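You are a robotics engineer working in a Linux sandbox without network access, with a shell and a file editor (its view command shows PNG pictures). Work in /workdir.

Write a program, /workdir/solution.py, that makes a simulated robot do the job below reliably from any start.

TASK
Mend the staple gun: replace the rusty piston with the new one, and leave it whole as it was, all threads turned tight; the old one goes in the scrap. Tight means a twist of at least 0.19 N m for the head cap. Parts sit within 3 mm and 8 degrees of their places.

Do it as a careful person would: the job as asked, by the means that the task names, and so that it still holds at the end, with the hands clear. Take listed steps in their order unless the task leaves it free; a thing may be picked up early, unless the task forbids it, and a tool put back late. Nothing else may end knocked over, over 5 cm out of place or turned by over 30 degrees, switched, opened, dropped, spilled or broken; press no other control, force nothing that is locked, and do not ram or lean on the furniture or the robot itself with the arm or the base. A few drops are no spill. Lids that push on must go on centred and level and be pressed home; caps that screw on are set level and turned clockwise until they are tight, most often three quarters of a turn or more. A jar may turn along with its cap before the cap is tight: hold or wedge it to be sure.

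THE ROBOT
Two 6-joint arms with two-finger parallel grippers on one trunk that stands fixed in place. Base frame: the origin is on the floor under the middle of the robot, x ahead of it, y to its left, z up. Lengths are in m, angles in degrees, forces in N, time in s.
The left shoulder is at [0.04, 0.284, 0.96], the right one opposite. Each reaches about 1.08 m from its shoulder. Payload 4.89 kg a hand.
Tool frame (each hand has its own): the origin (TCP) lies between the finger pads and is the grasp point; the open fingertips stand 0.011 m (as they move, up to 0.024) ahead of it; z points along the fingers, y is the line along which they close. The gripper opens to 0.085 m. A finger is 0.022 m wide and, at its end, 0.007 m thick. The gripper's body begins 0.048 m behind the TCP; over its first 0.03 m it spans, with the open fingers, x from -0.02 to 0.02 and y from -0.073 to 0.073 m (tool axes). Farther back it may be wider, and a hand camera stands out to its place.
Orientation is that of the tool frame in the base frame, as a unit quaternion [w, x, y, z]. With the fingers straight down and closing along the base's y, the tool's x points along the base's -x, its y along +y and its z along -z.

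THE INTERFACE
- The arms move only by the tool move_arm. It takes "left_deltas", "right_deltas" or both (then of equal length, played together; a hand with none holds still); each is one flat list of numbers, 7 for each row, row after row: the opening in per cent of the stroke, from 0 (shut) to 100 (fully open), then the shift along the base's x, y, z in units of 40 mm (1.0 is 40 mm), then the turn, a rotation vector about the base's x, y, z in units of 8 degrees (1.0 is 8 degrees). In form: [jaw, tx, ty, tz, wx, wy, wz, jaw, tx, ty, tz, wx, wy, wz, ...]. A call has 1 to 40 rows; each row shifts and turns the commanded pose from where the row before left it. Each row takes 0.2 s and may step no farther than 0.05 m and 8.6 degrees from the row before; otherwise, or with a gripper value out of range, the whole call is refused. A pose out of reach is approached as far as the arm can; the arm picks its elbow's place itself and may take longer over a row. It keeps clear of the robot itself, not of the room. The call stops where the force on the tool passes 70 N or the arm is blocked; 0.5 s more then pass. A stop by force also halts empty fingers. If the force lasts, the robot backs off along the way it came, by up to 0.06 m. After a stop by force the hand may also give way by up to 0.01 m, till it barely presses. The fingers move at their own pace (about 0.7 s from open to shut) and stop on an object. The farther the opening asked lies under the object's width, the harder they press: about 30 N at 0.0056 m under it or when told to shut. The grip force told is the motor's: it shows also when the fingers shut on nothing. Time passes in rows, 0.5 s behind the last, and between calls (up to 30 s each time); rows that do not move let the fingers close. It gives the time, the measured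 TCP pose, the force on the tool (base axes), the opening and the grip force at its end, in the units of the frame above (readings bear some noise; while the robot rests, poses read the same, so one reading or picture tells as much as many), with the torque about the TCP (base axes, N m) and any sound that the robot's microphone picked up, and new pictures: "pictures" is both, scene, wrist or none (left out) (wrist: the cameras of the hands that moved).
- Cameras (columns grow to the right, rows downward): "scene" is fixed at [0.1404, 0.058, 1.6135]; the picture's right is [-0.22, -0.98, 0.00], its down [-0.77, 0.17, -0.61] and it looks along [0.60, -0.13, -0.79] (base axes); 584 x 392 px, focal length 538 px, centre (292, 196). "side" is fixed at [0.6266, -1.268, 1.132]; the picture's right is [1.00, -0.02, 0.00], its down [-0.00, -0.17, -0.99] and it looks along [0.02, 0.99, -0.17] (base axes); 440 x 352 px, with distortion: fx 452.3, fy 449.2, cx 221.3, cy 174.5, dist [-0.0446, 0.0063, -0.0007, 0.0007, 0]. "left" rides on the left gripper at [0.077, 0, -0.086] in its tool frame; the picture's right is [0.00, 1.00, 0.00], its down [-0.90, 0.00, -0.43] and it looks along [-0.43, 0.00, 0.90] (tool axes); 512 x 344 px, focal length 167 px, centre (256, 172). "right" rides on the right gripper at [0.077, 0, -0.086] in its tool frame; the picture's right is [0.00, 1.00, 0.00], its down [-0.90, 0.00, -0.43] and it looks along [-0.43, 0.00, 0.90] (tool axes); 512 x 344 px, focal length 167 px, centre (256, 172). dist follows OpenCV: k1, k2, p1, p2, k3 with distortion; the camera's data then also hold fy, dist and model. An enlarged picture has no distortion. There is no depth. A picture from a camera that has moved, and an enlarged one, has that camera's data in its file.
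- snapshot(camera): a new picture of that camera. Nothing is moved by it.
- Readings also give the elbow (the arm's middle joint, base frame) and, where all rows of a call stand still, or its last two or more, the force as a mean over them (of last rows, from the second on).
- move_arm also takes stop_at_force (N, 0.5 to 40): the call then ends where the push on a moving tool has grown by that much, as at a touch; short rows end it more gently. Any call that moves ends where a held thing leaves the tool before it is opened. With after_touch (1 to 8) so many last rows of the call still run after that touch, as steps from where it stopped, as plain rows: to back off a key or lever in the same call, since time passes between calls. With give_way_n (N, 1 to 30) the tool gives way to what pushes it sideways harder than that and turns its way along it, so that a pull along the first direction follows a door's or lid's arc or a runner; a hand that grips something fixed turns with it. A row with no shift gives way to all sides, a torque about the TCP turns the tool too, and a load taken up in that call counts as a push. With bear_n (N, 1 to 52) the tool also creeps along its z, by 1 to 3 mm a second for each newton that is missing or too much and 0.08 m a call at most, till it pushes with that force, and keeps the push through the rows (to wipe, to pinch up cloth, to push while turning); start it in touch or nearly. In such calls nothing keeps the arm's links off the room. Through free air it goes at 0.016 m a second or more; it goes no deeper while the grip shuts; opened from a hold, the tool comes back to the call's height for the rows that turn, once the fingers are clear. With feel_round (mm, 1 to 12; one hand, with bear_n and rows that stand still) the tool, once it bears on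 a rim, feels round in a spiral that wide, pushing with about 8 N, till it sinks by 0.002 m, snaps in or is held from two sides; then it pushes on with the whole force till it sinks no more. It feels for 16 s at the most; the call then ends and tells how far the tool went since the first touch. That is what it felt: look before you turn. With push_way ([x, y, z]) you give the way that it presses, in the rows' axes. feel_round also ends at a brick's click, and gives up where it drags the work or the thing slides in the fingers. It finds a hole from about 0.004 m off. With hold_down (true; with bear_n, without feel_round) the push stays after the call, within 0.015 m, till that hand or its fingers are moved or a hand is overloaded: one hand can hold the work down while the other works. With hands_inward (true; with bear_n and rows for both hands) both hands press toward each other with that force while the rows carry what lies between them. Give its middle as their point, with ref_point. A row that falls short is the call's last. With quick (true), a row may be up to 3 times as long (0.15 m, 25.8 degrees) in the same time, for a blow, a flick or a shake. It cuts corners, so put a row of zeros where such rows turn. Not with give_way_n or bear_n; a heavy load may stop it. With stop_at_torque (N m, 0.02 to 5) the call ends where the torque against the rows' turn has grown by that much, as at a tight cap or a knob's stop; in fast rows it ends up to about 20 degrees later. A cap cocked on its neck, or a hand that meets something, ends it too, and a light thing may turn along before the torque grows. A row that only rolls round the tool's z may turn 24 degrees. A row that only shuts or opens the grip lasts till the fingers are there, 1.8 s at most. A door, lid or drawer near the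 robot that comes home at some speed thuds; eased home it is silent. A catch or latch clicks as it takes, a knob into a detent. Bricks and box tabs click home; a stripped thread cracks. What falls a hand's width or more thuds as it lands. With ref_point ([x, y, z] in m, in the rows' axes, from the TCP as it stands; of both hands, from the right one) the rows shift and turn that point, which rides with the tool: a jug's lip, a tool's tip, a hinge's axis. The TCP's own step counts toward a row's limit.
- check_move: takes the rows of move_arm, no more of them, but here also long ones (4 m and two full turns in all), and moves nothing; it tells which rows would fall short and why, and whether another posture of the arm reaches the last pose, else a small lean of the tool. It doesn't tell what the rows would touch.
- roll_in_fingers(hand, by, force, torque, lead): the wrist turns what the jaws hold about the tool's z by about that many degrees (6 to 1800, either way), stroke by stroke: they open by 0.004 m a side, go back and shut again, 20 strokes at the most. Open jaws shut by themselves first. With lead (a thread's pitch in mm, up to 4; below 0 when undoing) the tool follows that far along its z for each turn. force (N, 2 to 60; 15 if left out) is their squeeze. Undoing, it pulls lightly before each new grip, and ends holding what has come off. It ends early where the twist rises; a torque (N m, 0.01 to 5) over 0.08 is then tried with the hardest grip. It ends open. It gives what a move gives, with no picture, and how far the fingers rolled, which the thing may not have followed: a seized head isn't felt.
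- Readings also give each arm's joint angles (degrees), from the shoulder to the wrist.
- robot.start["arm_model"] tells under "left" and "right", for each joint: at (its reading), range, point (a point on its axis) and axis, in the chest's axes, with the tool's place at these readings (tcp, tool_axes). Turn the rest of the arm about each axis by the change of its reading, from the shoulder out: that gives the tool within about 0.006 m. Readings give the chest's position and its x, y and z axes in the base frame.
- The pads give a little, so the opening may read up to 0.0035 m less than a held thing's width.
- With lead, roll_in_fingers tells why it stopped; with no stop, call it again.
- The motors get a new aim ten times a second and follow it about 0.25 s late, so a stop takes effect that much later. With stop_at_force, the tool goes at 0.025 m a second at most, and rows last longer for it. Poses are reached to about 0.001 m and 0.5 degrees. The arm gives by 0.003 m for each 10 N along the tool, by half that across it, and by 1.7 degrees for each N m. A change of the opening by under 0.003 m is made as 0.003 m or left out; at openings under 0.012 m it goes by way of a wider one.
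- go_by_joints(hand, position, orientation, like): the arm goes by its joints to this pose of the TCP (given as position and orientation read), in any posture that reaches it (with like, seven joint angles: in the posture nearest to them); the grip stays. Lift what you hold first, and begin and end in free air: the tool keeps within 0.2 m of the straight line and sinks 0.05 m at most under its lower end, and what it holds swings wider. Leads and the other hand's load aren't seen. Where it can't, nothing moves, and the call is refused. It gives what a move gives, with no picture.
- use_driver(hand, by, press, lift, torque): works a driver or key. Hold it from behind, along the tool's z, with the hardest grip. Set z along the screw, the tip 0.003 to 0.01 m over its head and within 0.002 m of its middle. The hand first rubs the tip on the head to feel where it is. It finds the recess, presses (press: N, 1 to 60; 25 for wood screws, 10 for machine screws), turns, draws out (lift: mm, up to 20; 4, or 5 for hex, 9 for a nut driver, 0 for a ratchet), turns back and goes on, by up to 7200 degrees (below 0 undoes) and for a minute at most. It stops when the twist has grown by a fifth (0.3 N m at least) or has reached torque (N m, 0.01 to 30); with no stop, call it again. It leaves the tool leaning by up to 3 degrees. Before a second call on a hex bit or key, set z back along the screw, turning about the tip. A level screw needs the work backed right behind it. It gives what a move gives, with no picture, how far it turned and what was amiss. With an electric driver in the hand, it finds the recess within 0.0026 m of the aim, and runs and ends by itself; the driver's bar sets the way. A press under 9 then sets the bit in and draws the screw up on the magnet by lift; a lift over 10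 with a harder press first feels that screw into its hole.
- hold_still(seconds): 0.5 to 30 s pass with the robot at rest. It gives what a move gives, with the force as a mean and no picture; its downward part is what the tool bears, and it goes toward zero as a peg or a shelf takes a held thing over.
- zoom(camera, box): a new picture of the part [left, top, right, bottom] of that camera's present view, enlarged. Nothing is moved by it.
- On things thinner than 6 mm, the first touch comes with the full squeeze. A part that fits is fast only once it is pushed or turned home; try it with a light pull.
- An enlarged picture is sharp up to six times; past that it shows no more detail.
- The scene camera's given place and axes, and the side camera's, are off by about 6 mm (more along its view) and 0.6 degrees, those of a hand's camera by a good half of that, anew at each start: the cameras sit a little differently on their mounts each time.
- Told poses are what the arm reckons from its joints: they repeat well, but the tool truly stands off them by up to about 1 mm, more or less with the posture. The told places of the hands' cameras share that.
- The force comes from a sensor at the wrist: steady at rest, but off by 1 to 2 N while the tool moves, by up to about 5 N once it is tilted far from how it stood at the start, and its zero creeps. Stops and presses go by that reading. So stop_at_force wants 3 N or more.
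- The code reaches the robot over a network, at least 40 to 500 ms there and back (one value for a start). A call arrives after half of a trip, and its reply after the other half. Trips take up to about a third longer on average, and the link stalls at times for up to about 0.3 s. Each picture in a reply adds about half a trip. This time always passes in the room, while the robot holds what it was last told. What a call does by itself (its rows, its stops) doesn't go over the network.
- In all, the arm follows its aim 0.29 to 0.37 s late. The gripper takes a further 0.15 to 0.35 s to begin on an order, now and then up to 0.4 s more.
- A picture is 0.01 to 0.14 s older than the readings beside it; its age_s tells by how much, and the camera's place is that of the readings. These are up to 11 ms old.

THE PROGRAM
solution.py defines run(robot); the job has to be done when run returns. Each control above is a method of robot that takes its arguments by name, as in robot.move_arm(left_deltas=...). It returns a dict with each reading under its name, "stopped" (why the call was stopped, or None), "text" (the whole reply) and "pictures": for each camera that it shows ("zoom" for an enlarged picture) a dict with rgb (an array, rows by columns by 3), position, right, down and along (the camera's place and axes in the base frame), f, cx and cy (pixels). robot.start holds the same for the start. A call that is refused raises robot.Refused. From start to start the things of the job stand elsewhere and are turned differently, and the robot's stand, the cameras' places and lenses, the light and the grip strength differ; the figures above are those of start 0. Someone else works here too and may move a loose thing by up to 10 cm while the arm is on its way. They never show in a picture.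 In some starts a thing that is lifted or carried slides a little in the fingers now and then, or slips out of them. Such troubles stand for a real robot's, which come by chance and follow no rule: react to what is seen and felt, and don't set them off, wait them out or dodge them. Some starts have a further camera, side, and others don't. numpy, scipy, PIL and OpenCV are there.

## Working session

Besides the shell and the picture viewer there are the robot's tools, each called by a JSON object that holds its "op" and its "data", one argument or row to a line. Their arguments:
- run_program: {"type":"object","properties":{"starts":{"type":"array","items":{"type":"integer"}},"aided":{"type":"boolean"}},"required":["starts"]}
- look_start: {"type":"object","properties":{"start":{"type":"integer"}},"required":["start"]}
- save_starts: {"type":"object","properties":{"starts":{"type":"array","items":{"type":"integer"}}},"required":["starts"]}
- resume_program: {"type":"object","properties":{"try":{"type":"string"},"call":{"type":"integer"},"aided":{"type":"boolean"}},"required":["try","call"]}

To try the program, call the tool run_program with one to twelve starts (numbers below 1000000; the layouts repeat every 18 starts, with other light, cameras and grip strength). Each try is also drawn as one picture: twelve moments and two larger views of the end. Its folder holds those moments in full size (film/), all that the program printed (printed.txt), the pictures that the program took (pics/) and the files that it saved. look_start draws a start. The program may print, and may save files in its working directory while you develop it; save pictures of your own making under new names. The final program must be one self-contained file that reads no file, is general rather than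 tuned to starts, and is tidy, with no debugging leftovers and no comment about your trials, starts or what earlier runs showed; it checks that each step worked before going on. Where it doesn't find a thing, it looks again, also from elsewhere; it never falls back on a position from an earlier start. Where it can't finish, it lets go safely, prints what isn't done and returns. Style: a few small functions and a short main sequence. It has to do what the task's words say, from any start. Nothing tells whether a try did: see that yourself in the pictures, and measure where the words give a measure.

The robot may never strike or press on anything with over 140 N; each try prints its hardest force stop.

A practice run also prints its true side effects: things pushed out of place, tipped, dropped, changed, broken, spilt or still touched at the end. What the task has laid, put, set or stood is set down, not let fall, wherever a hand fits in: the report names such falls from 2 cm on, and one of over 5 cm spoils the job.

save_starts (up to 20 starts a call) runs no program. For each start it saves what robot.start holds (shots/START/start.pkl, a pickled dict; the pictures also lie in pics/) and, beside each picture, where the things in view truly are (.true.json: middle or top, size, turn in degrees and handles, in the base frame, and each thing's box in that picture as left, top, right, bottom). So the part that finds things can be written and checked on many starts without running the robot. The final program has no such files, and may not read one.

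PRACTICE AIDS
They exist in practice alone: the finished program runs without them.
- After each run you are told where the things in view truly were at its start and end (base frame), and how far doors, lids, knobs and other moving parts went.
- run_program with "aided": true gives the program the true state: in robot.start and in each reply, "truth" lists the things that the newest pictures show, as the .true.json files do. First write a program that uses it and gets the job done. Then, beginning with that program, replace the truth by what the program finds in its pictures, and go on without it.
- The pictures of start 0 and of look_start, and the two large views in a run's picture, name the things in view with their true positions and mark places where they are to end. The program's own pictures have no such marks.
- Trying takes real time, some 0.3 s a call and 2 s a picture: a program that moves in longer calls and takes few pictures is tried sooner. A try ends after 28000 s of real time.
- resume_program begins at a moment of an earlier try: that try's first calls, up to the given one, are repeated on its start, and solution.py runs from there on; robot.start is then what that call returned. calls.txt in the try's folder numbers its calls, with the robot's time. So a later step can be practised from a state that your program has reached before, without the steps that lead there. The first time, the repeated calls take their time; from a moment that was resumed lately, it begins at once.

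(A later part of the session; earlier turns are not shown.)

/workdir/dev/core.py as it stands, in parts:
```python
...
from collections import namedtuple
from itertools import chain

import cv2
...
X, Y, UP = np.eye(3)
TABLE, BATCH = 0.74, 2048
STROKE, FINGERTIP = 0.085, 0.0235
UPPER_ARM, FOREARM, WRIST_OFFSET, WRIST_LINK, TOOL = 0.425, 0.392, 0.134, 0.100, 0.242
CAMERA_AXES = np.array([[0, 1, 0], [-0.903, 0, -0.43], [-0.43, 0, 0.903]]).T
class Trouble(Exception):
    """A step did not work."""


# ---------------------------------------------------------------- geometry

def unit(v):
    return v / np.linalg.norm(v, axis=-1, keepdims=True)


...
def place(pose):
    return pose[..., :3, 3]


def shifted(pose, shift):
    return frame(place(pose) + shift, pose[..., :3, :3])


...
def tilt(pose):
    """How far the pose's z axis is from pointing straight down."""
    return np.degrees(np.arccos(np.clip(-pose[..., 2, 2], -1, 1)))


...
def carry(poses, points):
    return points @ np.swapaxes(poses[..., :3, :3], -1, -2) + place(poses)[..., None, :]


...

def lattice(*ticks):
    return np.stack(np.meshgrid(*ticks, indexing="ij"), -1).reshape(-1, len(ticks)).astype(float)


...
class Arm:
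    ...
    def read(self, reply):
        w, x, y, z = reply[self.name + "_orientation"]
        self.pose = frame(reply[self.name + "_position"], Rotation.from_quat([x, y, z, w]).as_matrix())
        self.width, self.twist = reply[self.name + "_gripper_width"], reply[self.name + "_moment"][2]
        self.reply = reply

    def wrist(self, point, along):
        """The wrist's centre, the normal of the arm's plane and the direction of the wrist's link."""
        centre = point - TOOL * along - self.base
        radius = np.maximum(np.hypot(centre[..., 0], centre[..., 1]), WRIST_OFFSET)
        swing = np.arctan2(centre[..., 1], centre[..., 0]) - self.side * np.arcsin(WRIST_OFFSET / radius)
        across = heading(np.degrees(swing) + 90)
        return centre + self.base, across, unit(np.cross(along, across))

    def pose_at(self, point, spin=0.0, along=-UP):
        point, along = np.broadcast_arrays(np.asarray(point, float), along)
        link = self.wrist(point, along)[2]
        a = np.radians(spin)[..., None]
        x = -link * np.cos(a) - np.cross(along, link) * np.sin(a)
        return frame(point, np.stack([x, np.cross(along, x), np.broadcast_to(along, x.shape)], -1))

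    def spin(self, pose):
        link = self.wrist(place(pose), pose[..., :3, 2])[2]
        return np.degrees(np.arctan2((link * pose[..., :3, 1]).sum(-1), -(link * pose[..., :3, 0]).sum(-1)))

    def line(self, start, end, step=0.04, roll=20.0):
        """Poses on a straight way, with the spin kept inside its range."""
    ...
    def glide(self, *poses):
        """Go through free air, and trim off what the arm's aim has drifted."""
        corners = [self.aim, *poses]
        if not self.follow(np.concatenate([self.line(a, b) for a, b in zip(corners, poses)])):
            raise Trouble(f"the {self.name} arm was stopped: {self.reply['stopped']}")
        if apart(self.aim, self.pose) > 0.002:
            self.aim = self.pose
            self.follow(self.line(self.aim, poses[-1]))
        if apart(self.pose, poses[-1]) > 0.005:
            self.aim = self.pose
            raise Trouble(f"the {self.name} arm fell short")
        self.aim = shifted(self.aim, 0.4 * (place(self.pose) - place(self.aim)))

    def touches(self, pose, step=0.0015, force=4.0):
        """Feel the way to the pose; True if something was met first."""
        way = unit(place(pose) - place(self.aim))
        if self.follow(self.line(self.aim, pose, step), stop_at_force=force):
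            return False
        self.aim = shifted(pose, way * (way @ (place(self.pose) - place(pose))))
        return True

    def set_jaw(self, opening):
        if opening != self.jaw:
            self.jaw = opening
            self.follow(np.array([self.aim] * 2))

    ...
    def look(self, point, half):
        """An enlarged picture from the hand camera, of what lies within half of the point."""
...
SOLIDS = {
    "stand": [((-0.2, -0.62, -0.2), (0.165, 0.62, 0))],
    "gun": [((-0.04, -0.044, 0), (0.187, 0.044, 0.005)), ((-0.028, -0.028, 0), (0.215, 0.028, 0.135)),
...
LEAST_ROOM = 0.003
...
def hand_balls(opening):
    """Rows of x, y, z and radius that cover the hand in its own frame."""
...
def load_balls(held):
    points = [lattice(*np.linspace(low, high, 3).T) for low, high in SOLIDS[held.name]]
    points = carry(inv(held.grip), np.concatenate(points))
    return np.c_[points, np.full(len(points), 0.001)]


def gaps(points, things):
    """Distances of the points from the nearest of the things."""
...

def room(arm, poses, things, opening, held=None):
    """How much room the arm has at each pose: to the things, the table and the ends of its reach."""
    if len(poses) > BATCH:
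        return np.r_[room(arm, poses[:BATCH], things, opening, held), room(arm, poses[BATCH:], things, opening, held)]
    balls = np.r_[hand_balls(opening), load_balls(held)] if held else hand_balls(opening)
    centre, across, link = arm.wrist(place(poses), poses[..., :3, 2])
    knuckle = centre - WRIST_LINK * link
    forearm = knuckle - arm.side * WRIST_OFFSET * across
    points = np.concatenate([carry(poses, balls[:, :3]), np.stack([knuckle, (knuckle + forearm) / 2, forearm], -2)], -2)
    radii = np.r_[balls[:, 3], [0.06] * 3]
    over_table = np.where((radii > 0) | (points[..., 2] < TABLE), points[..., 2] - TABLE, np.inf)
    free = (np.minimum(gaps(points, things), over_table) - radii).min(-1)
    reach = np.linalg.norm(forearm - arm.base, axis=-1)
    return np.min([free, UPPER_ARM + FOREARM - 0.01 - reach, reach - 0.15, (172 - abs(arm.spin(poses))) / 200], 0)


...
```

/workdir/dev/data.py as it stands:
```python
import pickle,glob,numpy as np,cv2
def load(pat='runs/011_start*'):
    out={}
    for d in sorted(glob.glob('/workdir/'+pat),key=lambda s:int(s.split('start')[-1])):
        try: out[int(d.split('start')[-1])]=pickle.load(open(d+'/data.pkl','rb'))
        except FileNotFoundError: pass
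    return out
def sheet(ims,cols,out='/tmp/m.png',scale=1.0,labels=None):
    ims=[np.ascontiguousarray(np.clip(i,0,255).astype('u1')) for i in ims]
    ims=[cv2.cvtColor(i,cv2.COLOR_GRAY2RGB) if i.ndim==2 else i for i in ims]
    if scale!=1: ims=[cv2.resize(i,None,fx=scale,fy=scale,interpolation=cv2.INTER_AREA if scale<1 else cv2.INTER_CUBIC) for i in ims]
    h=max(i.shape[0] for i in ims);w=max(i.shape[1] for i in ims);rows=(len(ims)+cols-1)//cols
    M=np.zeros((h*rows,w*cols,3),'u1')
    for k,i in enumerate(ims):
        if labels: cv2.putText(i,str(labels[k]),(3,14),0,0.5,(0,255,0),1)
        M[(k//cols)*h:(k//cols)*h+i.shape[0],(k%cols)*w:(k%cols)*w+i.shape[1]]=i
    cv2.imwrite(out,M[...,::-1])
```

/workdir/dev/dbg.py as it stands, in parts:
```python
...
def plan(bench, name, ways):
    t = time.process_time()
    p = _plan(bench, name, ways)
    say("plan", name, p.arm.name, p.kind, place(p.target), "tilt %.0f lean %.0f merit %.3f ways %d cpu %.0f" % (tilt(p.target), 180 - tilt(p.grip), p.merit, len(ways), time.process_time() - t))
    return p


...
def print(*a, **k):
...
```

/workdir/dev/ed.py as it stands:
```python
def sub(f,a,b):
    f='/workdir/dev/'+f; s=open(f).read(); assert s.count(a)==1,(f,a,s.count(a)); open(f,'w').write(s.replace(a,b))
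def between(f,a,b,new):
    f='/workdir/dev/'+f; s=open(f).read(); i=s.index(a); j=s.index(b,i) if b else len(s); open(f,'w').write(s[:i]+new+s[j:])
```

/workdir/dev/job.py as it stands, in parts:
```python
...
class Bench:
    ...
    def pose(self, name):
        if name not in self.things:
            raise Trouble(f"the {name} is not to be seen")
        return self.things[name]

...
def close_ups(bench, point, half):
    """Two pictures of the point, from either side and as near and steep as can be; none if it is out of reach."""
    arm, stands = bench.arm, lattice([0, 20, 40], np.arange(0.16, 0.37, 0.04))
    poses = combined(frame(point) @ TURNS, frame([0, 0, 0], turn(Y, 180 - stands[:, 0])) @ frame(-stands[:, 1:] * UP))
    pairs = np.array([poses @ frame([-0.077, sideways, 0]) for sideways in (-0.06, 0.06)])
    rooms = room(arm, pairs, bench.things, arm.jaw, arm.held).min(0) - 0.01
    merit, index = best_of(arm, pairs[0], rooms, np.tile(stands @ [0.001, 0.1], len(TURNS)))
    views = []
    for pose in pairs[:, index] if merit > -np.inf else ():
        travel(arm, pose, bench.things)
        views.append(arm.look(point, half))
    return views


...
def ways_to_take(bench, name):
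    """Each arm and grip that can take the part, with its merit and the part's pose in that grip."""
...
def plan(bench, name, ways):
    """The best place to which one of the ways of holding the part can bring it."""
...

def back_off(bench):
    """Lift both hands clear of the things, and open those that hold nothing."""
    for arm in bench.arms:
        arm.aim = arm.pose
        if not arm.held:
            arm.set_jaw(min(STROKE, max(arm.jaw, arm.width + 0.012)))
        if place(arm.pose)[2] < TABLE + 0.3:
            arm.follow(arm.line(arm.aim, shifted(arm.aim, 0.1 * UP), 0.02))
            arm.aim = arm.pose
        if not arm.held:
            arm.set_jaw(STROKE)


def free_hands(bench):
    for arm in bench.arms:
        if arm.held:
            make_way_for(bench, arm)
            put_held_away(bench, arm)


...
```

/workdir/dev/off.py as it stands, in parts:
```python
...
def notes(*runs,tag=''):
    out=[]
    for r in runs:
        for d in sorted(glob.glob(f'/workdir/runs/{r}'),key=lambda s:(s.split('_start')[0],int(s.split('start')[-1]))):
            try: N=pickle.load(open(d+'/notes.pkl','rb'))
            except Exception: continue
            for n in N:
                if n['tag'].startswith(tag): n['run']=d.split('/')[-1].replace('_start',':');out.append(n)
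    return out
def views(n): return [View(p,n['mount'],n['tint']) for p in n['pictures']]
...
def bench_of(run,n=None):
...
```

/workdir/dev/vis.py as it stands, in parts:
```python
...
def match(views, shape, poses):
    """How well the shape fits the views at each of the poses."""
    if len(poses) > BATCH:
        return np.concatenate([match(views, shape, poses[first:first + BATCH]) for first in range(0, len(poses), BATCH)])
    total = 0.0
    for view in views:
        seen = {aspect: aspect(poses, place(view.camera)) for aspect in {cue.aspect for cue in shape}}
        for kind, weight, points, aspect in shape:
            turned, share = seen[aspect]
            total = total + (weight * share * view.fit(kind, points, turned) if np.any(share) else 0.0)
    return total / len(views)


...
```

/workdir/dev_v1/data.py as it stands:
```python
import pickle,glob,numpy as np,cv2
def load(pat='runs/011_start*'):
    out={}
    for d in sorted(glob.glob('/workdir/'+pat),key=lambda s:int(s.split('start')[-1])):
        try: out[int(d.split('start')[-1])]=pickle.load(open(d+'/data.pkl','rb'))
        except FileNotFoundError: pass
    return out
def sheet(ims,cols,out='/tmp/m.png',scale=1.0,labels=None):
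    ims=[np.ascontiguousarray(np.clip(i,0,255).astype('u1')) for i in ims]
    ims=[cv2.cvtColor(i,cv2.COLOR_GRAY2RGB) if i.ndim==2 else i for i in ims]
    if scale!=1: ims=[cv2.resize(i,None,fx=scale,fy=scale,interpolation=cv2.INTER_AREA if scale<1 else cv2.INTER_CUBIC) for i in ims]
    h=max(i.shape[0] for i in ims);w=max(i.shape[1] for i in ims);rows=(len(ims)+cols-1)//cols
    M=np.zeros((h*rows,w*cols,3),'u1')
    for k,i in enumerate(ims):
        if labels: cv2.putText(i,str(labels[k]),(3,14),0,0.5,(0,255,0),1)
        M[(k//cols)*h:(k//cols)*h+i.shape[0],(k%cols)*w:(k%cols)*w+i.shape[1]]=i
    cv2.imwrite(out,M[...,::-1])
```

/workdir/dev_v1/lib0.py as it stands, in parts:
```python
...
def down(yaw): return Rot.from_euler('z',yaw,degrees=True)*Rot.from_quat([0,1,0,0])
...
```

```bash
cd /workdir && grep -v "truth" runs/027_start1010/log.txt | sed -n '28,75p' | cut -c1-230; cat runs/027_start1010/calls.txt | sed -n '40,60p' | cut -c1-200
```

```text
#37 confirm new piston [0.6981 0.2965 0.7545] tilt 83.0 scores [0.81]
  38 t76 l n1 j35 [0.7222 0.306  0.8019] F [1.1 0.1 0.9] Mz 0.02 w 0.0296 g 0.1
  39 t78 l n8 j35 _force=6 [0.7224 0.3061 0.7716] F [0.7 0.1 1.1] Mz 0.02 w 0.0296 g 0.0
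  40 t80 l n2 j0 [0.7223 0.3061 0.7716] F [0.5 0.2 0.9] Mz 0.02 w 0.014 g 44.8
  41 t86 l n24 j0 [0.5256 0.1914 0.9481] F [-1.5 -2.6  1.9] Mz 0.16 w 0.014 g 44.3
#42 check_grip new piston [0.5331 0.2031 0.9187] tilt 0.4 scores [1.45 1.45]
#43 confirm holder [0.5311 0.1998 0.7406] tilt 180.0 scores [0.95]
  44 t90 l n1 j0 [0.5248 0.1886 0.9449] F [-1.2 -2.   1. ] Mz 0.14 w 0.014 g 45.0
  45 t91 l n1 j0 [0.5238 0.1885 0.9398] F [-1.6 -2.3  1.3] Mz 0.13 w 0.014 g 44.9
  46 t100 l n40 j0 _force=4.0 [0.5243 0.189  0.8602] F [-1.6 -2.3  1.7] Mz 0.15 w 0.014 g 44.3
  47 t103 l n7 j0 _force=4.0 [0.5245 0.189  0.8515] F [-1.7 -2.2  2.5] Mz 0.09 w 0.014 g 44.6 stopped in row 7 (left hand): touch
  48 t105 l n2 j35 [0.5244 0.189  0.8516] F [-1.6 -2.3  1.8] Mz 0.13 w 0.0304 g 0.1
  49 t107 l n1 j35 [0.5238 0.1889 0.8865] F [-1.8 -2.4  1.1] Mz 0.1 w 0.0304 g 0.2
  50 t109 l n2 j82 [0.5248 0.1907 0.8768] F [ 10.6  -1.6 -59.8] Mz 0.35 w 0.068 g 0.0
  51 t114 l n38 j82 [0.5535 0.2114 0.8333] F [ 0.9 -0.3 14.6] Mz -0.22 w 0.0708 g 0.1
  52 t115 l n40 j82 [0.5551 0.2118 0.8328] F [-0.1 -1.4  7.1] Mz -0.15 w 0.0712 g 0.0
  53 t117 l n2 j82 [0.5554 0.2122 0.8327] F [ 2.7 -2.9 10.7] Mz 0.1 w 0.0712 g 0.2
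#53 !!! Trouble: the left arm fell short
  54 t119 l n2 j98 [0.5544 0.2208 0.8333] F [ 0.3 11.2 33. ] Mz -1.23 w 0.082 g 0.0 stops so far: 1, the hardest at 99 N stopped in row 1 (left hand): the force on the tool passed its limit at 99 N (the readings
  55 t122 l n5 j98 [0.5497 0.2264 0.8348] F [10.1 -2.6 35.4] Mz 0.54 w 0.0816 g 0.0 stops so far: 2, the hardest at 99 N stopped in row 2 (left hand): the force on the tool passed its limit at 85 N (the readings
  56 t125 l n2 j100 [0.5497 0.2293 0.835 ] F [ 4.  -0.8 24.7] Mz 0.27 w 0.0832 g 0.0 stops so far: 2, the hardest at 99 N
  57 t126 l n29 j100 [0.5494 0.2288 0.835 ] F [ 2.5 -0.5 18.9] Mz 0.05 w 0.0836 g 0.1 stops so far: 2, the hardest at 99 N
  58 t128 l n27 j100 [0.5455 0.2274 0.8352] F [10.5 -3.5 20.2] Mz 0.79 w 0.0836 g 0.0 stops so far: 3, the hardest at 99 N stopped in row 1 (left hand): the arm was blocked (hand on something outside); the command
#58 overview   scores []
#58 !!! Trouble: the left arm fell short
  59 t129 l n5 j100 [0.5479 0.2287 0.835 ] F [-2.3  2.4 11. ] Mz -0.44 w 0.084 g 0.0 stops so far: 3, the hardest at 99 N
  60 t131 l n29 j100 [0.5459 0.2276 0.8351] F [ 8.9 -3.3 18.3] Mz 0.68 w 0.084 g 0.0 stops so far: 3, the hardest at 99 N
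  61 t132 l n27 j100 [0.5472 0.2293 0.8349] F [-2.6  0.7 16. ] Mz -0.27 w 0.084 g 0.0 stops so far: 4, the hardest at 99 N stopped in row 1 (left hand): the arm was blocked (hand on something outside); the command
#61 overview   scores []
#61 !!! Trouble: the left arm fell short
  62 t134 l n5 j100 [0.5461 0.229  0.835 ] F [-2.6  0.9 19.8] Mz -0.19 w 0.084 g 0.1 stops so far: 4, the hardest at 99 N
  63 t135 l n29 j100 [0.5462 0.229  0.8351] F [-2.4  1.6 20.8] Mz -0.18 w 0.084 g 0.1 stops so far: 4, the hardest at 99 N
  64 t136 l n27 j100 [0.5469 0.2302 0.8348] F [-1.9  0.3 12. ] Mz -0.16 w 0.084 g 0.1 stops so far: 5, the hardest at 99 N stopped in row 1 (left hand): the arm was blocked (hand on something outside); the command
#64 overview   scores []
#64 !!! Trouble: the left arm fell short
  65 t138 l n5 j100 [0.5445 0.2296 0.8349] F [-4.   3.8 23.5] Mz -0.37 w 0.084 g 0.1 stops so far: 5, the hardest at 99 N
  66 t140 l n29 j100 [0.5446 0.23   0.8349] F [-4.2  4.7 27.4] Mz -0.41 w 0.0836 g 0.2 stops so far: 5, the hardest at 99 N
  67 t141 l n27 j100 [0.539  0.2316 0.8341] F [-9.3 15.6 44. ] Mz -1.01 w 0.0832 g 0.1 stops so far: 6, the hardest at 99 N stopped in row 1 (left hand): the arm was blocked (hand on something outside); the command
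#67 overview   scores []
#67 !!! Trouble: the left arm fell short
  68 t142 l n5 j100 [0.5407 0.2318 0.8341] F [-7.9 12.8 36. ] Mz -0.94 w 0.0836 g 0.0 stops so far: 6, the hardest at 99 N
#68 !!! Not done: the rusty piston is not in the scrap; the new piston is not in the gun; the cap is not screwed tight
  69 t144 l n5 j100 [0.5445 0.2318 0.8344] F [-5.   8.1 24.5] Mz -0.84 w 0.0836 g 0.0 stops so far: 6, the hardest at 99 N
  70 t146 l n30 j100 [0.5433 0.2314 0.8343] F [-5.9  8.1 25. ] Mz -0.85 w 0.0836 g 0.1 stops so far: 6, the hardest at 99 N
  71 t147 l n27 j100 [0.5438 0.2397 0.8358] F [-6.4 18.5 13.4] Mz -1.38 w 0.0836 g 0.1 stops so far: 7, the hardest at 99 N stopped in row 3 (left hand): the arm was blocked (hand on something outside); the command
#71 !!! Trouble: the left arm fell short
40 80.5 s move_arm
41 86.5 s move_arm
42 86.9 s zoom
43 87.5 s zoom
44 89.5 s move_arm
45 90.9 s move_arm
46 100.2 s move_arm
47 103.2 s move_arm
48 105.2 s move_arm
49 106.8 s move_arm
50 109.4 s move_arm
51 113.5 s move_arm
52 115.4 s move_arm
53 116.8 s move_arm
54 119.1 s move_arm
55 121.5 s move_arm
56 125.0 s move_arm
57 126.5 s move_arm
58 127.7 s move_arm
59 129.2 s move_arm
60 131.1 s move_arm
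```

```bash
cd /workdir && ls runs/027_start1010/film; cp solution.py /tmp/keep.py; cat > solution.py <<'E'
import numpy as np, cv2
def run(robot):
    print(robot.start["text"][:900])
    r=robot.snapshot(camera="scene"); cv2.imwrite("a.png", r["pictures"]["scene"]["rgb"][...,::-1])
    r=robot.snapshot(camera="left"); cv2.imwrite("b.png", r["pictures"]["left"]["rgb"][...,::-1])
    for j in (50,60,70,82):
        r=robot.move_arm(left_deltas=[j,0,0,0,0,0,0]*2); print(j, r["left_wrist_force"], r["left_position"])
    r=robot.snapshot(camera="scene"); cv2.imwrite("c.png", r["pictures"]["scene"]["rgb"][...,::-1])
    r=robot.snapshot(camera="left"); cv2.imwrite("d.png", r["pictures"]["left"]["rgb"][...,::-1])
    print(r["text"][:600])
E
```

```text
00_0s.png
01_15s.png
02_27s.png
03_33s.png
04_51s.png
05_69s.png
06_81s.png
07_100s.png
08_113s.png
09_121s.png
10_136s.png
11_148s.png
```

{"op": "resume_program", "data": {
  "try": "027_start1010",
  "call": 49
}}

```text
start 1010: the program ran to its end; ended at 122 s after 8 calls; force stops 1, the hardest at 129 N; side effects: wgun cap is still touched; pressed on bench brown with the arm or base; pressed on wgun body with the arm or base; picture: runs/028_start1010/film.png
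truly, at the start (base frame, m): new piston middle [0.67, 0.285, 0.75], turned 113.0 degrees; head cap middle [0.72, 0.14, 0.907], turned -45.0 degrees; scrap top [0.989, -0.082, 0.744], turned -45.0 degrees; piston holder middle [0.532, 0.201, 0.779], turned -83.0 degrees
truly, at the end (base frame, m): new piston middle [0.738, 0.248, 0.793], turned -177.0 degrees; head cap middle [0.72, 0.14, 0.907], turned 3.0 degrees; scrap top [0.989, -0.082, 0.744], turned -45.0 degrees; piston holder middle [0.735, 0.249, 0.779], turned -87.0 degrees; leaflet middle [1.051, 0.213, 0.873], turned -35.0 degrees; scrap tray middle [0.989, -0.082, 0.755], turned -45.0 degrees
time: 106.8
left_position: [0.5239, 0.189, 0.8866]
left_orientation: [0.481, -0.391, 0.744, 0.251]
left_wrist_force: [-1.8, -2.4, 1.1]
left_moment: [0.0, -0.03, 0.1]
left_gripper_width: 0.0304
left_grasp_force: 0.1
left_joint angles: [36.1, 30.2, 0.0, 118.7, 145.9, 155.6, 93.5]
left_elbow: [0.2291, 0.2881, 1.327]
right_position: [0.3796, -0.5589, 1.1992]
right_orientation: [-0.001, 0.392, 0.92, -0.002]
right_wrist_force: [0.4, -0.1, 0.2]
right_moment: [0.0, 0.06, 0.0]
right_gripper_width: 0.0852
right_grasp_force: 0.1
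right_joint angles: [-46.0, -22.1, 0.0, 99.3, 77.1, 90.2, 0.2]
right_elbow: [-0.046, -0.3, 1.3541]
left joints allow a turn about the tool's z of: [10.0, -80.0]
chest position: [-0.0, 0.0002, 0.96]
chest axes: [[1.0, 0.0, 0.0], [0.0, 1.0, 0.0], [0.0, 0.0, 1.0]]
50 [-1.8, -2.2, 1.0] [0.5239, 0.189, 0.8866]
60 [-1.8, -2.1, 1.0] [0.5239, 0.189, 0.8866]
70 [-1.9, -2.1, 0.8] [0.5239, 0.189, 0.8866]
82 [23.0, 25.1, -13.1] [0.5511, 0.2087, 0.8375]
taken
```

```bash
cd /workdir && cp /tmp/keep.py solution.py; grep -v "truth" runs/027_start1005/log.txt | grep -E "^(  |#)(6[6-9]|7[0-4]|8[7-9]|9[0-4]) " | cut -c1-260; echo; grep -v "truth" runs/027_start1012/log.txt | grep -E "^(  |#)(14[4-9]|15[0-6]) " | cut -c1-220; echo; tail -8 runs/027_start1011/log.txt | cut -c1-200
```

```text
#66 find_near cap True [ 0.6498 -0.0018  0.9074] tilt 0.0 scores [0.84]
  67 t132 r n9 j100 [0.5159 0.0241 0.9831] F [ 0.1  0.7 -0.1] Mz 0.01 w 0.0852 g 0.0
  69 t135 r n6 j100 [0.6008 0.1103 0.9823] F [-0.4  0.  -0.4] Mz 0.01 w 0.0852 g 0.0
#70 find_near new piston False [0.504  0.1214 0.8225] tilt 0.0 scores [0.03]
  71 t142 r n17 j100 [0.258  0.2622 1.016 ] F [ 0.2  0.3 -0.3] Mz 0.0 w 0.0852 g 0.0
  72 t143 r n6 j100 [0.2585 0.2621 1.0161] F [ 0.3  0.7 -0.6] Mz 0.01 w 0.0852 g 0.1
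#72 find_near new piston None [0.0982 0.439  0.7544] tilt 83.0 scores []
#72 !!! Trouble: the right arm fell short
  73 t145 r n6 j100 [0.2586 0.2618 1.1163] F [ 0.3  0.3 -1.4] Mz -0.03 w 0.0852 g 0.1
  74 t150 r n18 j100 [ 0.6864 -0.1531  1.1704] F [-0.2  0.5  0. ] Mz -0.01 w 0.0852 g 0.1
  87 t168 r n9 j100 [0.5148 0.0245 0.9825] F [ 0.   0.2 -0.3] Mz 0.02 w 0.0852 g 0.0
  89 t170 r n6 j100 [0.6004 0.1098 0.983 ] F [ 0.1 -0.3 -0.4] Mz -0.01 w 0.0852 g 0.1
#90 find_near new piston False [0.5037 0.1212 0.8225] tilt 0.0 scores [0.02]
  91 t178 r n17 j100 [0.2544 0.2561 1.0151] F [ 0.2  0.1 -0.2] Mz -0.01 w 0.0852 g 0.0
  92 t180 r n6 j100 [0.2547 0.256  1.0152] F [0.1 0.7 0.3] Mz 0.0 w 0.0852 g 0.0
#92 find_near new piston None [0.0927 0.4312 0.7544] tilt 83.0 scores []
#92 !!! Trouble: the right arm fell short
  93 t182 r n6 j100 [0.2546 0.2562 1.1148] F [ 0.1  0.5 -0.5] Mz -0.01 w 0.0852 g 0.1
  94 t186 r n18 j100 [ 0.6853 -0.152   1.1694] F [ 0.1  0.7 -0.7] Mz 0.02 w 0.0852 g 0.0

#144 find_near new piston True [0.5477 0.1251 0.7554] tilt 83.0 scores [0.72 0.73 0.74]
#144 plan new piston right table [ 0.5389 -0.0793  0.7554] tilt 83 lean 75 merit 0.071 ways 8 cpu 1
  145 t343 r n2 j35 [0.6275 0.0674 0.9161] F [-0.4  1.  -0.2] Mz -0.02 w 0.0295 g 0.0
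  146 t352 r n39 j35 [0.562  0.1325 0.8066] F [-0.6  0.5  0.7] Mz -0.01 w 0.0295 g 0.1
  147 t353 r n1 j35 [0.5639 0.1335 0.804 ] F [-0.7  0.8  0.5] Mz -0.03 w 0.0295 g 0.1
#148 confirm new piston [0.5485 0.123  0.7554] tilt 83.0 scores [0.59]
  149 t355 r n1 j35 [0.5637 0.1322 0.7988] F [-0.8  0.8  0.1] Mz -0.02 w 0.0295 g 0.1
  150 t358 r n8 j35 _force=6 [0.5638 0.1318 0.7695] F [-0.7  0.1  0.1] Mz -0.01 w 0.0295 g 0.1
  151 t359 r n2 j0 [0.5638 0.1318 0.7696] F [-0.8  0.6  0.3] Mz -0.03 w 0.0092 g 40.5
#151 !!! Trouble: there is no clear way for the right arm
  152 t362 r n5 j0 [0.5638 0.1313 0.8693] F [-0.6  0.1 -0.3] Mz -0.03 w 0.0092 g 41.1
#152 overview   scores []
#152 !!! Trouble: there is no clear way for the right arm
  153 t365 r n5 j0 [0.5637 0.1316 0.9696] F [-0.4  1.  -0.1] Mz -0.04 w 0.0092 g 40.9
#153 overview   scores []
#153 !!! Trouble: there is no clear way for the right arm
  154 t368 r n6 j0 [0.5637 0.1316 1.0695] F [-0.5  0.4 -0.7] Mz -0.03 w 0.0092 g 41.2
#154 overview   scores []
#154 !!! Trouble: there is no clear way for the right arm
#154 overview   scores []
#154 !!! Trouble: there is no clear way for the right arm
#154 plan new piston right table [ 0.5509 -0.0828  0.7554] tilt 83 lean 75 merit 0.061 ways 1 cpu 0
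#154 !!! Trouble: there is no clear way for the right arm
  155 t382 r n40 j0 _force=4.0 [0.5642 0.132  0.9099] F [-0.8  0.2  0. ] Mz -0.02 w 0.0092 g 40.7
  156 t391 r n40 j0 _force=4.0 [0.5644 0.1319 0.7694] F [-0.4  0.4  1.1] Mz -0.01 w 0.0092 g 40.5 stopped in row 37 (right hand): touch

  225 t499 r n2 j35 [ 0.9012 -0.2743  0.7767] F [0.4 1.1 0.9] Mz 0.06 w 0.0301 g 0.1
     truth rusty piston [0.891, -0.26, 0.754] 46.0 83 [11.3  4.1 26.1]
  226 t500 r n1 j35 [ 0.9009 -0.2744  0.8112] F [0.2 0.5 0.9] Mz 0.03 w 0.0301 g 0.0
#227 confirm rusty piston [ 0.9136 -0.2817  0.7587] tilt 83.0 scores [0.86]
  228 t502 r n2 j50 [ 0.901  -0.2743  0.8115] F [0.  0.8 0.8] Mz 0.03 w 0.0419 g 0.0
  229 t504 r n5 j50 [ 0.9007 -0.2742  0.9118] F [0.1 1.  0.8] Mz 0.05 w 0.0419 g 0.1
  230 t506 r n2 j100 [ 0.9007 -0.2743  0.9119] F [0.7 1.  0.9] Mz 0.06 w 0.0851 g 0.1
#230 !!! Trouble: there is no clear way for the right arm
```

```bash
cd /workdir && cat > /tmp/t.py <<'E'
exec(open('/workdir/dev/off.py').read())
for run,n in (('027_start1012',148),('027_start1011',227)):
    b=bench_of(run,n); a=b.arm
    print(run,a.name,place(a.aim),a.spin(a.aim),tilt(a.aim),room(a,np.array([shifted(a.aim,h*UP) for h in (0,.1,.2)]),b.things,0.03))
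E
python3 /tmp/t.py; grep -E "truth new|INJ|find_near new|!!!|plan" runs/027_start1005/log.txt | cut -c1-150 | head -40
```

```text
027_start1012 right [0.5639 0.1335 0.804 ] -170.02144588430355 8.076304705557073 [0.0099 0.0099 0.0099]
027_start1011 right [ 0.9009 -0.2744  0.8112] 38.72713437079145 13.547682408299718 [ 0.0162 -0.0018 -0.0328]
     truth new piston [0.5, 0.078, 0.75] 69.0 83 
#34 find_near new piston True [0.5274 0.0659 0.7544] tilt 83.0 scores [0.94 0.93 0.93]
#34 plan new piston right table [0.5941 0.2427 0.7544] tilt 83 lean 80 merit 0.078 ways 4 cpu 1
     truth new piston [0.62, 0.228, 0.759] -117.0 72 [47.6 -0.2 33.1]
     truth new piston [0.621, 0.228, 0.75] -119.0 83 [49.5 -0.6 24.5]
#44 plan new piston right holder [0.5041 0.1212 0.8225] tilt 0 lean 45 merit 0.031 ways 48 cpu 0
#49 INJECTED new piston
     truth new piston [0.615, 0.219, 0.75] -119.0 83 [16.6 -5.6 79.9]
#50 !!! Trouble: the new piston slipped out of the fingers
#70 find_near new piston False [0.504  0.1214 0.8225] tilt 0.0 scores [0.03]
#72 find_near new piston None [0.0982 0.439  0.7544] tilt 83.0 scores []
#72 !!! Trouble: the right arm fell short
#90 find_near new piston False [0.5037 0.1212 0.8225] tilt 0.0 scores [0.02]
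#92 find_near new piston None [0.0927 0.4312 0.7544] tilt 83.0 scores []
#92 !!! Trouble: the right arm fell short
#110 find_near new piston False [0.5038 0.1211 0.8225] tilt 0.0 scores [0.03]
#114 find_near new piston True [0.5904 0.2338 0.7544] tilt 83.0 scores [0.89 0.9  0.91]
#114 plan new piston right holder [0.5038 0.1211 0.8225] tilt 0 lean 45 merit 0.027 ways 48 cpu 0
     truth new piston [0.505, 0.12, 0.889] 50.0 0 [34.9  0.1 52.8]
     truth new piston [0.505, 0.119, 0.886] 50.0 0 [35.  -0.4 52.4]
     truth new piston [0.505, 0.119, 0.881] 50.0 0 [34.7 -0.6 52.2]
     truth new piston [0.505, 0.12, 0.801] 50.0 0 [35.3  0.  52.3]
     truth new piston [0.505, 0.12, 0.793] 50.0 0 [35.   0.3 52.1]
#152 plan cap right table [0.6192 0.1282 0.7655] tilt 0 lean 0 merit 0.066 ways 1 cpu 0
#156 plan valve right table [ 0.5192 -0.0318  0.7505] tilt 0 lean 0 merit 0.081 ways 32 cpu 3
#166 plan rusty piston right tray [ 0.9101 -0.1298  0.7584] tilt 83 lean 52 merit 0.015 ways 32 cpu 4
     truth new piston [0.505, 0.119, 0.793] 50.0 0 [ 0.1  0.  60.5]
     truth new piston [0.65, -0.002, 0.952] -35.0 0 [-0.3  0.4 60.1]
     truth new piston [0.649, -0.002, 0.952] -35.0 0 
     truth new piston [0.649, -0.002, 0.949] -47.0 1 [-0.6 -0.3 60. ]
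     truth new piston [0.649, -0.002, 0.943] -47.0 1 [-0.8 -0.3 61. ]
     truth new piston [0.649, -0.002, 0.863] -47.0 1 [-0.3 -0.5 61.1]
     truth new piston [0.649, -0.002, 0.855] -47.0 0 [-0.2 -0.5 60.8]
```

```bash
cd /workdir && python3 - <<'E'
exec(open('/workdir/dev/ed.py').read())
between('core.py','def room(arm',None,'''def clearance(arm, poses, things, opening, held=None):
    """How far the hand, its load and the wrist are from the things and the table, at each pose."""
    if len(poses) > BATCH:
        return np.concatenate([clearance(arm, batch, things, opening, held) for batch in batches(poses)])
    balls = np.r_[hand_balls(opening), load_balls(held)] if held else hand_balls(opening)
    points = np.concatenate([carry(poses, balls[:, :3]), np.linspace(*arm.wrist_housing(poses), 3, axis=-2)], -2)
    radii = np.r_[balls[:, 3], [0.06] * 3]
    over_table = np.where((radii > 0) | (points[..., 2] < TABLE), points[..., 2] - TABLE, np.inf)
    return (np.minimum(gaps(points, things), over_table) - radii).min(-1)


def slack(arm, poses):
    """How far the arm is from the ends of its reach and its spin, and from folding the hand onto the forearm."""
    outer, inner = arm.wrist_housing(poses)
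    reach = np.linalg.norm(inner - arm.base, axis=-1)
    fold = (unit(inner - outer) * poses[..., :3, 2]).sum(-1)
    return np.min([ARM_LENGTH - 0.01 - reach, reach - 0.15, (172 - abs(arm.spin(poses))) / 200, (0.76 - fold) / 5], 0)


def room(arm, poses, things, opening, held=None):
    return np.minimum(clearance(arm, poses, things, opening, held), slack(arm, poses))


def headroom(arm, poses, things, opening):
    """The room at each pose and on the way straight down to it."""
    return np.min([room(arm, shifted(poses, height * UP), things, opening) for height in (0, 0.03, 0.06, 0.1)], 0)


def travel(arm, goal, things):
    """Rise, cross as low as is clear, if need be by way of a point nearer the shoulder, and come straight down."""
    def clear(poses):
        return slack(arm, poses).min() > least and clearance(arm, poses, things, arm.jaw, arm.held).min() > margin

    least = min(0.0, slack(arm, arm.aim), slack(arm, goal)) - 0.001
    outward = unit(((place(arm.aim) + place(goal)) / 2 - arm.base) * [1, 1, 0])
    hub = arm.pose_at(arm.base + 0.5 * outward + 0.2 * UP, (arm.spin(arm.aim) + arm.spin(goal)) / 2)
    rises = lattice(*[np.r_[0:0.12:0.015, 0.12:0.42:0.03]] * 2)
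    for margin, detour in ((0.01, []), (0.01, [hub]), (LEAST_ROOM, []), (LEAST_ROOM, [hub])):
        for lift, drop in rises[np.argsort(rises.sum(1), kind="stable")]:
            corners = np.array([shifted(arm.aim, lift * UP), *detour, shifted(goal, drop * UP)])
            if clear(corners) and all(clear(arm.line(a, b, 0.015, 8.0)) for a, b in zip(corners, corners[1:])):
                return arm.glide(*corners, goal)
    raise OutOfReach(f"there is no clear way for the {arm.name} arm")
''')
sub('core.py','''    def pose_at(self''','''    def wrist_housing(self, poses):
        """The ends of the housing that joins the wrist's link to the forearm."""
        centre, across, link = self.wrist(place(poses), poses[..., :3, 2])
        outer = centre - WRIST_LINK * link
        return outer, outer - self.side * WRIST_OFFSET * across

    def pose_at(self''')
sub('core.py','UPPER_ARM, FOREARM, WRIST_OFFSET, WRIST_LINK, TOOL = 0.425, 0.392, 0.134','ARM_LENGTH, WRIST_OFFSET, WRIST_LINK, TOOL = 0.817, 0.134')
sub('core.py','''    """A step did not work."""
''','''    """A step did not work."""


class OutOfReach(Trouble):
    """The arm cannot get to a pose."""
''')
sub('core.py','raise Trouble(f"the {self.name} arm fell short")','raise OutOfReach(f"the {self.name} arm fell short")')
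sub('core.py','''def lattice(*ticks):''','''def batches(poses):
    return [poses[first:first + BATCH] for first in range(0, len(poses), BATCH)]


def lattice(*ticks):''')
sub('core.py','((-0.2, -0.62, -0.2), (0.165, 0.62, 0))','((-0.2, -0.62, -0.3), (0.165, 0.62, 0))')
sub('vis.py','match(views, shape, poses[first:first + BATCH]) for first in range(0, len(poses), BATCH)','match(views, shape, batch) for batch in batches(poses)')
sub('job.py','''    for pose in pairs[:, index] if merit > -np.inf else ():
        travel(arm, pose, bench.things)
        views.append(arm.look(point, half))
''','''    for pose in pairs[:, index] if merit > -np.inf else ():
        with suppress(OutOfReach):
            travel(arm, pose, bench.things)
            views.append(arm.look(point, half))
''')
sub('core.py','from itertools import chain\n','from contextlib import suppress\nfrom itertools import chain\n')
between('job.py','def back_off','def free_hands','''def back_off(bench):
    """Lift both hands clear of the things, and open those that hold nothing."""
    for arm in bench.arms:
        arm.aim = arm.pose
        if not arm.held:
            arm.set_jaw(min(STROKE, max(arm.jaw, arm.width + 0.012)))
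        if place(arm.pose)[2] < TABLE + 0.3:
            lifts = shifted(arm.aim, lattice(0, 0, [0.1, 0.075, 0.05, 0.035]))
            if arm.touches(lifts[(slack(arm, lifts) > 0).argmax()], step=0.005, force=15):
                raise Trouble(f"the {arm.name} hand is caught")
            arm.aim = arm.pose
        if not arm.held:
            arm.set_jaw(STROKE)


''')
E
./mk; cat > /tmp/t.py <<'E'
exec(open('/workdir/dev/off.py').read())
import resource
for k in range(18):
    runs=[r for r in sorted(glob.glob('/workdir/runs/02[2-7]_start*')) if int(r.split('start')[-1])%18==k and glob.os.path.exists(r+'/notes.pkl')]
    run=runs[-1].split('/')[-1]
    try:
        N=notes(run,tag='find_near new piston True'); b=bench_of(run,N[0]['n'])
        p=plan(b,'new piston',ways_to_take(b,'new piston'))
        print(k,run,p.arm.name,p.kind,'lean %.0f merit %.3f'%(180-tilt(p.grip),p.merit),[l.split('plan new piston')[1].split('[')[0]+l.split(']')[1][:28] for l in open(runs[-1]+'/log.txt') if 'plan new' in l][:1])
    except Exception as e: print(k,run,repr(e))
print(resource.getrusage(resource.RUSAGE_SELF).ru_maxrss/1024)
E
python3 /tmp/t.py
```

```text
0 023_start36 right holder lean 66 merit 0.004 [' right holder  tilt 0 lean 66 merit 0.004 ']
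1 027_start1009 right holder lean 66 merit 0.009 [' right holder  tilt 0 lean 66 merit 0.009 ']
2 027_start1010 left holder lean 66 merit 0.021 [' left holder  tilt 0 lean 66 merit 0.022 ']
3 027_start1011 right table lean 80 merit 0.090 [' right table  tilt 83 lean 80 merit 0.090']
4 027_start1012 right holder lean 45 merit 0.026 [' right holder  tilt 0 lean 45 merit 0.026 ']
5 023_start41 right holder lean 52 merit 0.006 [' left holder  tilt 0 lean 59 merit 0.010 ']
6 026_start60 left table lean 73 merit 0.087 [' left holder  tilt 0 lean 66 merit -0.012']
7 026_start61 left table lean 83 merit 0.072 [' left table  tilt 83 lean 83 merit 0.072']
8 023_start44 right table lean 83 merit 0.065 [' right table  tilt 83 lean 83 merit 0.065']
9 023_start45 right holder lean 45 merit 0.029 [' right holder  tilt 0 lean 45 merit 0.029 ']
10 026_start64 right holder lean 59 merit -0.004 [' right holder  tilt 0 lean 59 merit -0.003']
11 027_start1001 right holder lean 38 merit 0.029 [' right holder  tilt 0 lean 45 merit 0.030 ']
12 026_start48 right table lean 83 merit 0.052 [' right table  tilt 83 lean 83 merit 0.052']
13 027_start1003 left holder lean 59 merit 0.012 [' left holder  tilt 0 lean 59 merit 0.012 ']
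14 027_start1004 right table lean 75 merit 0.072 [' right table  tilt 83 lean 75 merit 0.073']
15 027_start1005 right table lean 80 merit 0.076 [' right table  tilt 83 lean 80 merit 0.078']
16 027_start1006 right table lean 83 merit 0.086 [' right table  tilt 83 lean 83 merit 0.086']
17 027_start1007 right table lean 83 merit 0.096 [' right table  tilt 83 lean 83 merit 0.096']
279.484375
```

```bash
cd /workdir && ./mk final
```

```text
(no output)
```

{"op": "run_program", "data": {
  "starts": [72,74,77,78]
}}

```text
start 72: the program ran to its end; ended at 406 s after 188 calls; force stops 0; side effects: none; picture: runs/029_start72/film.png
truly, at the start (base frame, m): new piston middle [0.561, -0.024, 0.75], turned 20.0 degrees; head cap middle [0.649, -0.001, 0.907], turned -45.0 degrees; scrap top [0.807, -0.267, 0.744], turned -44.0 degrees; piston holder middle [0.491, 0.096, 0.779], turned -39.0 degrees; leaflet middle [0.829, 0.131, 0.873], turned -62.0 degrees
truly, at the end (base frame, m): new piston middle [0.649, -0.001, 0.855], turned 133.0 degrees; head cap middle [0.649, -0.001, 0.907], turned -37.0 degrees; rusty piston middle [0.825, -0.262, 0.754], turned -107.0 degrees; scrap top [0.807, -0.267, 0.744], turned -44.0 degrees

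start 74: the program ran to its end; ended at 413 s after 180 calls; force stops 0; side effects: none; picture: runs/029_start74/film.png
truly, at the start (base frame, m): new piston middle [0.67, 0.285, 0.75], turned 113.0 degrees; head cap middle [0.72, 0.14, 0.907], turned -45.0 degrees; scrap top [0.989, -0.082, 0.744], turned -45.0 degrees; piston holder middle [0.532, 0.201, 0.779], turned -83.0 degrees
truly, at the end (base frame, m): new piston middle [0.72, 0.14, 0.855], turned 134.0 degrees; head cap middle [0.72, 0.14, 0.907], turned 51.0 degrees; rusty piston middle [1.001, -0.085, 0.754], turned 77.0 degrees; scrap top [0.989, -0.082, 0.744], turned -45.0 degrees

start 77: the program ran to its end; ended at 71 s after 52 calls; force stops 0; side effects: none; picture: runs/029_start77/film.png
truly, at the start (base frame, m): new piston middle [0.454, 0.097, 0.75], turned 42.0 degrees; head cap middle [0.649, -0.001, 0.907], turned -45.0 degrees; scrap top [0.867, -0.255, 0.744], turned -43.0 degrees; piston holder middle [0.484, 0.128, 0.779], turned -15.0 degrees; leaflet middle [0.834, 0.058, 0.873], turned -40.0 degrees
truly, at the end (base frame, m): new piston middle [0.454, 0.097, 0.75], turned 42.0 degrees; head cap middle [0.649, -0.001, 0.907], turned -45.0 degrees; scrap top [0.867, -0.255, 0.744], turned -43.0 degrees
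Trouble: the staple gun is not to be seen
Trouble: the staple gun is not to be seen
Trouble: the staple gun is not to be seen
Trouble: the staple gun is not to be seen
Trouble: the staple gun is not to be seen
Not done: the rusty piston is not in the scrap; the new piston is not in the gun; the valve is not in the gun; the cap is not in the gun; the cap is not screwed tight

start 78: the program ran to its end; ended at 412 s after 195 calls; force stops 0; side effects: none; picture: runs/029_start78/film.png
truly, at the start (base frame, m): new piston middle [0.666, 0.235, 0.75], turned 122.0 degrees; head cap middle [0.649, 0.14, 0.907], turned -45.0 degrees; scrap top [0.86, -0.124, 0.744], turned -21.0 degrees; piston holder middle [0.473, 0.163, 0.779], turned -46.0 degrees
truly, at the end (base frame, m): new piston middle [0.649, 0.14, 0.855], turned 136.0 degrees; head cap middle [0.649, 0.14, 0.907], turned 50.0 degrees; rusty piston middle [0.873, -0.117, 0.754], turned 92.0 degrees; scrap top [0.86, -0.124, 0.744], turned -21.0 degrees
```

```bash
cd /workdir && ls runs/029_start77/pics | head -8; python3 - <<'E'
exec(open('/workdir/dev/off.py').read())
fs=sorted(glob.glob('runs/029_start77/pics/*.png'))[:6]
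sheet([cv2.imread(f)[...,::-1] for f in fs],3,scale=0.7,labels=[f.split('/')[-1] for f in fs])
E
```

```text
000_left.json
000_left.png
000_right.json
000_right.png
000_scene.json
000_scene.png
000_side.json
000_side.png
```

View /tmp/m.png

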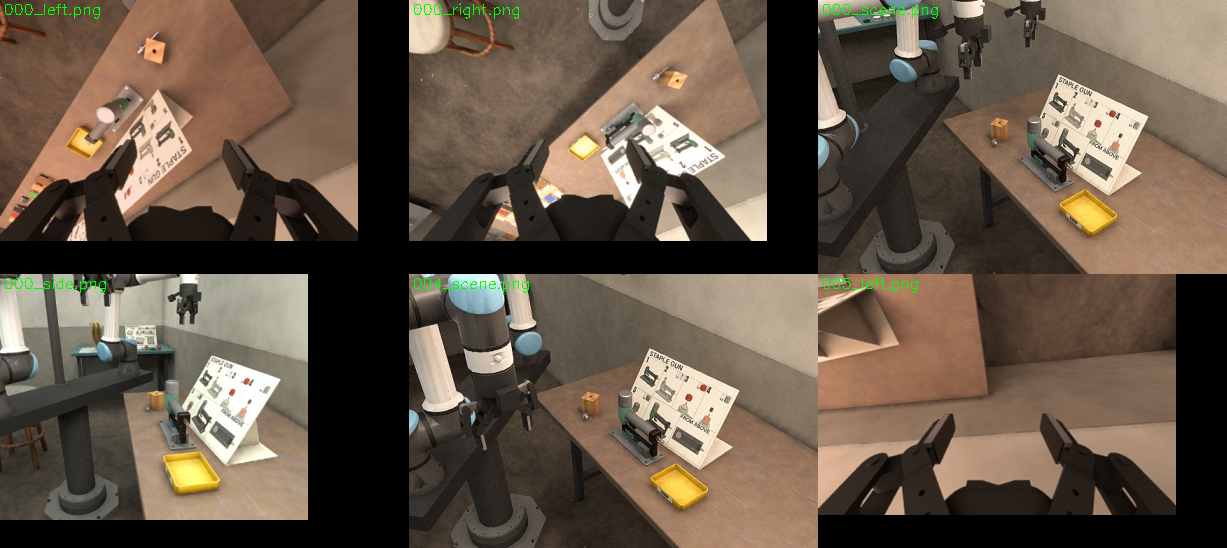

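{"op": "save_starts", "data": {
  "starts": [77]
}}

```text
shots/77: start.pkl, pics/000_scene.true.json, pics/000_right.true.json, pics/000_left.true.json, pics/000_side.true.json
```

{"op": "save_starts", "data": {
  "starts": [200,201,202,203,204,205,206,207,208,209,210,211,212,213,214,215,216,217,218,219]
}}

```text
shots/200: start.pkl, pics/000_scene.true.json, pics/000_right.true.json, pics/000_left.true.json, pics/000_side.true.json
shots/201: start.pkl, pics/000_scene.true.json, pics/000_right.true.json, pics/000_left.true.json, pics/000_side.true.json
shots/202: start.pkl, pics/000_scene.true.json, pics/000_right.true.json, pics/000_left.true.json, pics/000_side.true.json
shots/203: start.pkl, pics/000_scene.true.json, pics/000_right.true.json, pics/000_left.true.json, pics/000_side.true.json
shots/204: start.pkl, pics/000_scene.true.json, pics/000_right.true.json, pics/000_left.true.json, pics/000_side.true.json
shots/205: start.pkl, pics/000_scene.true.json, pics/000_right.true.json, pics/000_left.true.json, pics/000_side.true.json
shots/206: start.pkl, pics/000_scene.true.json, pics/000_right.true.json, pics/000_left.true.json, pics/000_side.true.json
shots/207: start.pkl, pics/000_scene.true.json, pics/000_right.true.json, pics/000_left.true.json, pics/000_side.true.json
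shots/208: start.pkl, pics/000_scene.true.json, pics/000_right.true.json, pics/000_left.true.json, pics/000_side.true.json
shots/209: start.pkl, pics/000_scene.true.json, pics/000_right.true.json, pics/000_left.true.json, pics/000_side.true.json
shots/210: start.pkl, pics/000_scene.true.json, pics/000_right.true.json, pics/000_left.true.json, pics/000_side.true.json
shots/211: start.pkl, pics/000_scene.true.json, pics/000_right.true.json, pics/000_left.true.json, pics/000_side.true.json
shots/212: start.pkl, pics/000_scene.true.json, pics/000_right.true.json, pics/000_left.true.json, pics/000_side.true.json
shots/213: start.pkl, pics/000_scene.true.json, pics/000_right.true.json, pics/000_left.true.json, pics/000_side.true.json
shots/214: start.pkl, pics/000_scene.true.json, pics/000_right.true.json, pics/000_left.true.json, pics/000_side.true.json
shots/215: start.pkl, pics/000_scene.true.json, pics/000_right.true.json, pics/000_left.true.json, pics/000_side.true.json
shots/216: start.pkl, pics/000_scene.true.json, pics/000_right.true.json, pics/000_left.true.json, pics/000_side.true.json
shots/217: start.pkl, pics/000_scene.true.json, pics/000_right.true.json, pics/000_left.true.json, pics/000_side.true.json
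shots/218: start.pkl, pics/000_scene.true.json, pics/000_right.true.json, pics/000_left.true.json, pics/000_side.true.json
shots/219: start.pkl, pics/000_scene.true.json, pics/000_right.true.json, pics/000_left.true.json, pics/000_side.true.json
```

{"op": "save_starts", "data": {
  "starts": [220,221,222,223,224,225,226,227,228,229,230,231,232,233,234,235,236,237,238,239]
}}

```text
shots/220: start.pkl, pics/000_scene.true.json, pics/000_right.true.json, pics/000_left.true.json, pics/000_side.true.json
shots/221: start.pkl, pics/000_scene.true.json, pics/000_right.true.json, pics/000_left.true.json, pics/000_side.true.json
shots/222: start.pkl, pics/000_scene.true.json, pics/000_right.true.json, pics/000_left.true.json, pics/000_side.true.json
shots/223: start.pkl, pics/000_scene.true.json, pics/000_right.true.json, pics/000_left.true.json, pics/000_side.true.json
shots/224: start.pkl, pics/000_scene.true.json, pics/000_right.true.json, pics/000_left.true.json, pics/000_side.true.json
shots/225: start.pkl, pics/000_scene.true.json, pics/000_right.true.json, pics/000_left.true.json, pics/000_side.true.json
shots/226: start.pkl, pics/000_scene.true.json, pics/000_right.true.json, pics/000_left.true.json, pics/000_side.true.json
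shots/227: start.pkl, pics/000_scene.true.json, pics/000_right.true.json, pics/000_left.true.json, pics/000_side.true.json
shots/228: start.pkl, pics/000_scene.true.json, pics/000_right.true.json, pics/000_left.true.json, pics/000_side.true.json
shots/229: start.pkl, pics/000_scene.true.json, pics/000_right.true.json, pics/000_left.true.json, pics/000_side.true.json
shots/230: start.pkl, pics/000_scene.true.json, pics/000_right.true.json, pics/000_left.true.json, pics/000_side.true.json
shots/231: start.pkl, pics/000_scene.true.json, pics/000_right.true.json, pics/000_left.true.json, pics/000_side.true.json
shots/232: start.pkl, pics/000_scene.true.json, pics/000_right.true.json, pics/000_left.true.json, pics/000_side.true.json
shots/233: start.pkl, pics/000_scene.true.json, pics/000_right.true.json, pics/000_left.true.json, pics/000_side.true.json
shots/234: start.pkl, pics/000_scene.true.json, pics/000_right.true.json, pics/000_left.true.json, pics/000_side.true.json
shots/235: start.pkl, pics/000_scene.true.json, pics/000_right.true.json, pics/000_left.true.json, pics/000_side.true.json
shots/236: start.pkl, pics/000_scene.true.json, pics/000_right.true.json, pics/000_left.true.json, pics/000_side.true.json
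shots/237: start.pkl, pics/000_scene.true.json, pics/000_right.true.json, pics/000_left.true.json, pics/000_side.true.json
shots/238: start.pkl, pics/000_scene.true.json, pics/000_right.true.json, pics/000_left.true.json, pics/000_side.true.json
shots/239: start.pkl, pics/000_scene.true.json, pics/000_right.true.json, pics/000_left.true.json, pics/000_side.true.json
```

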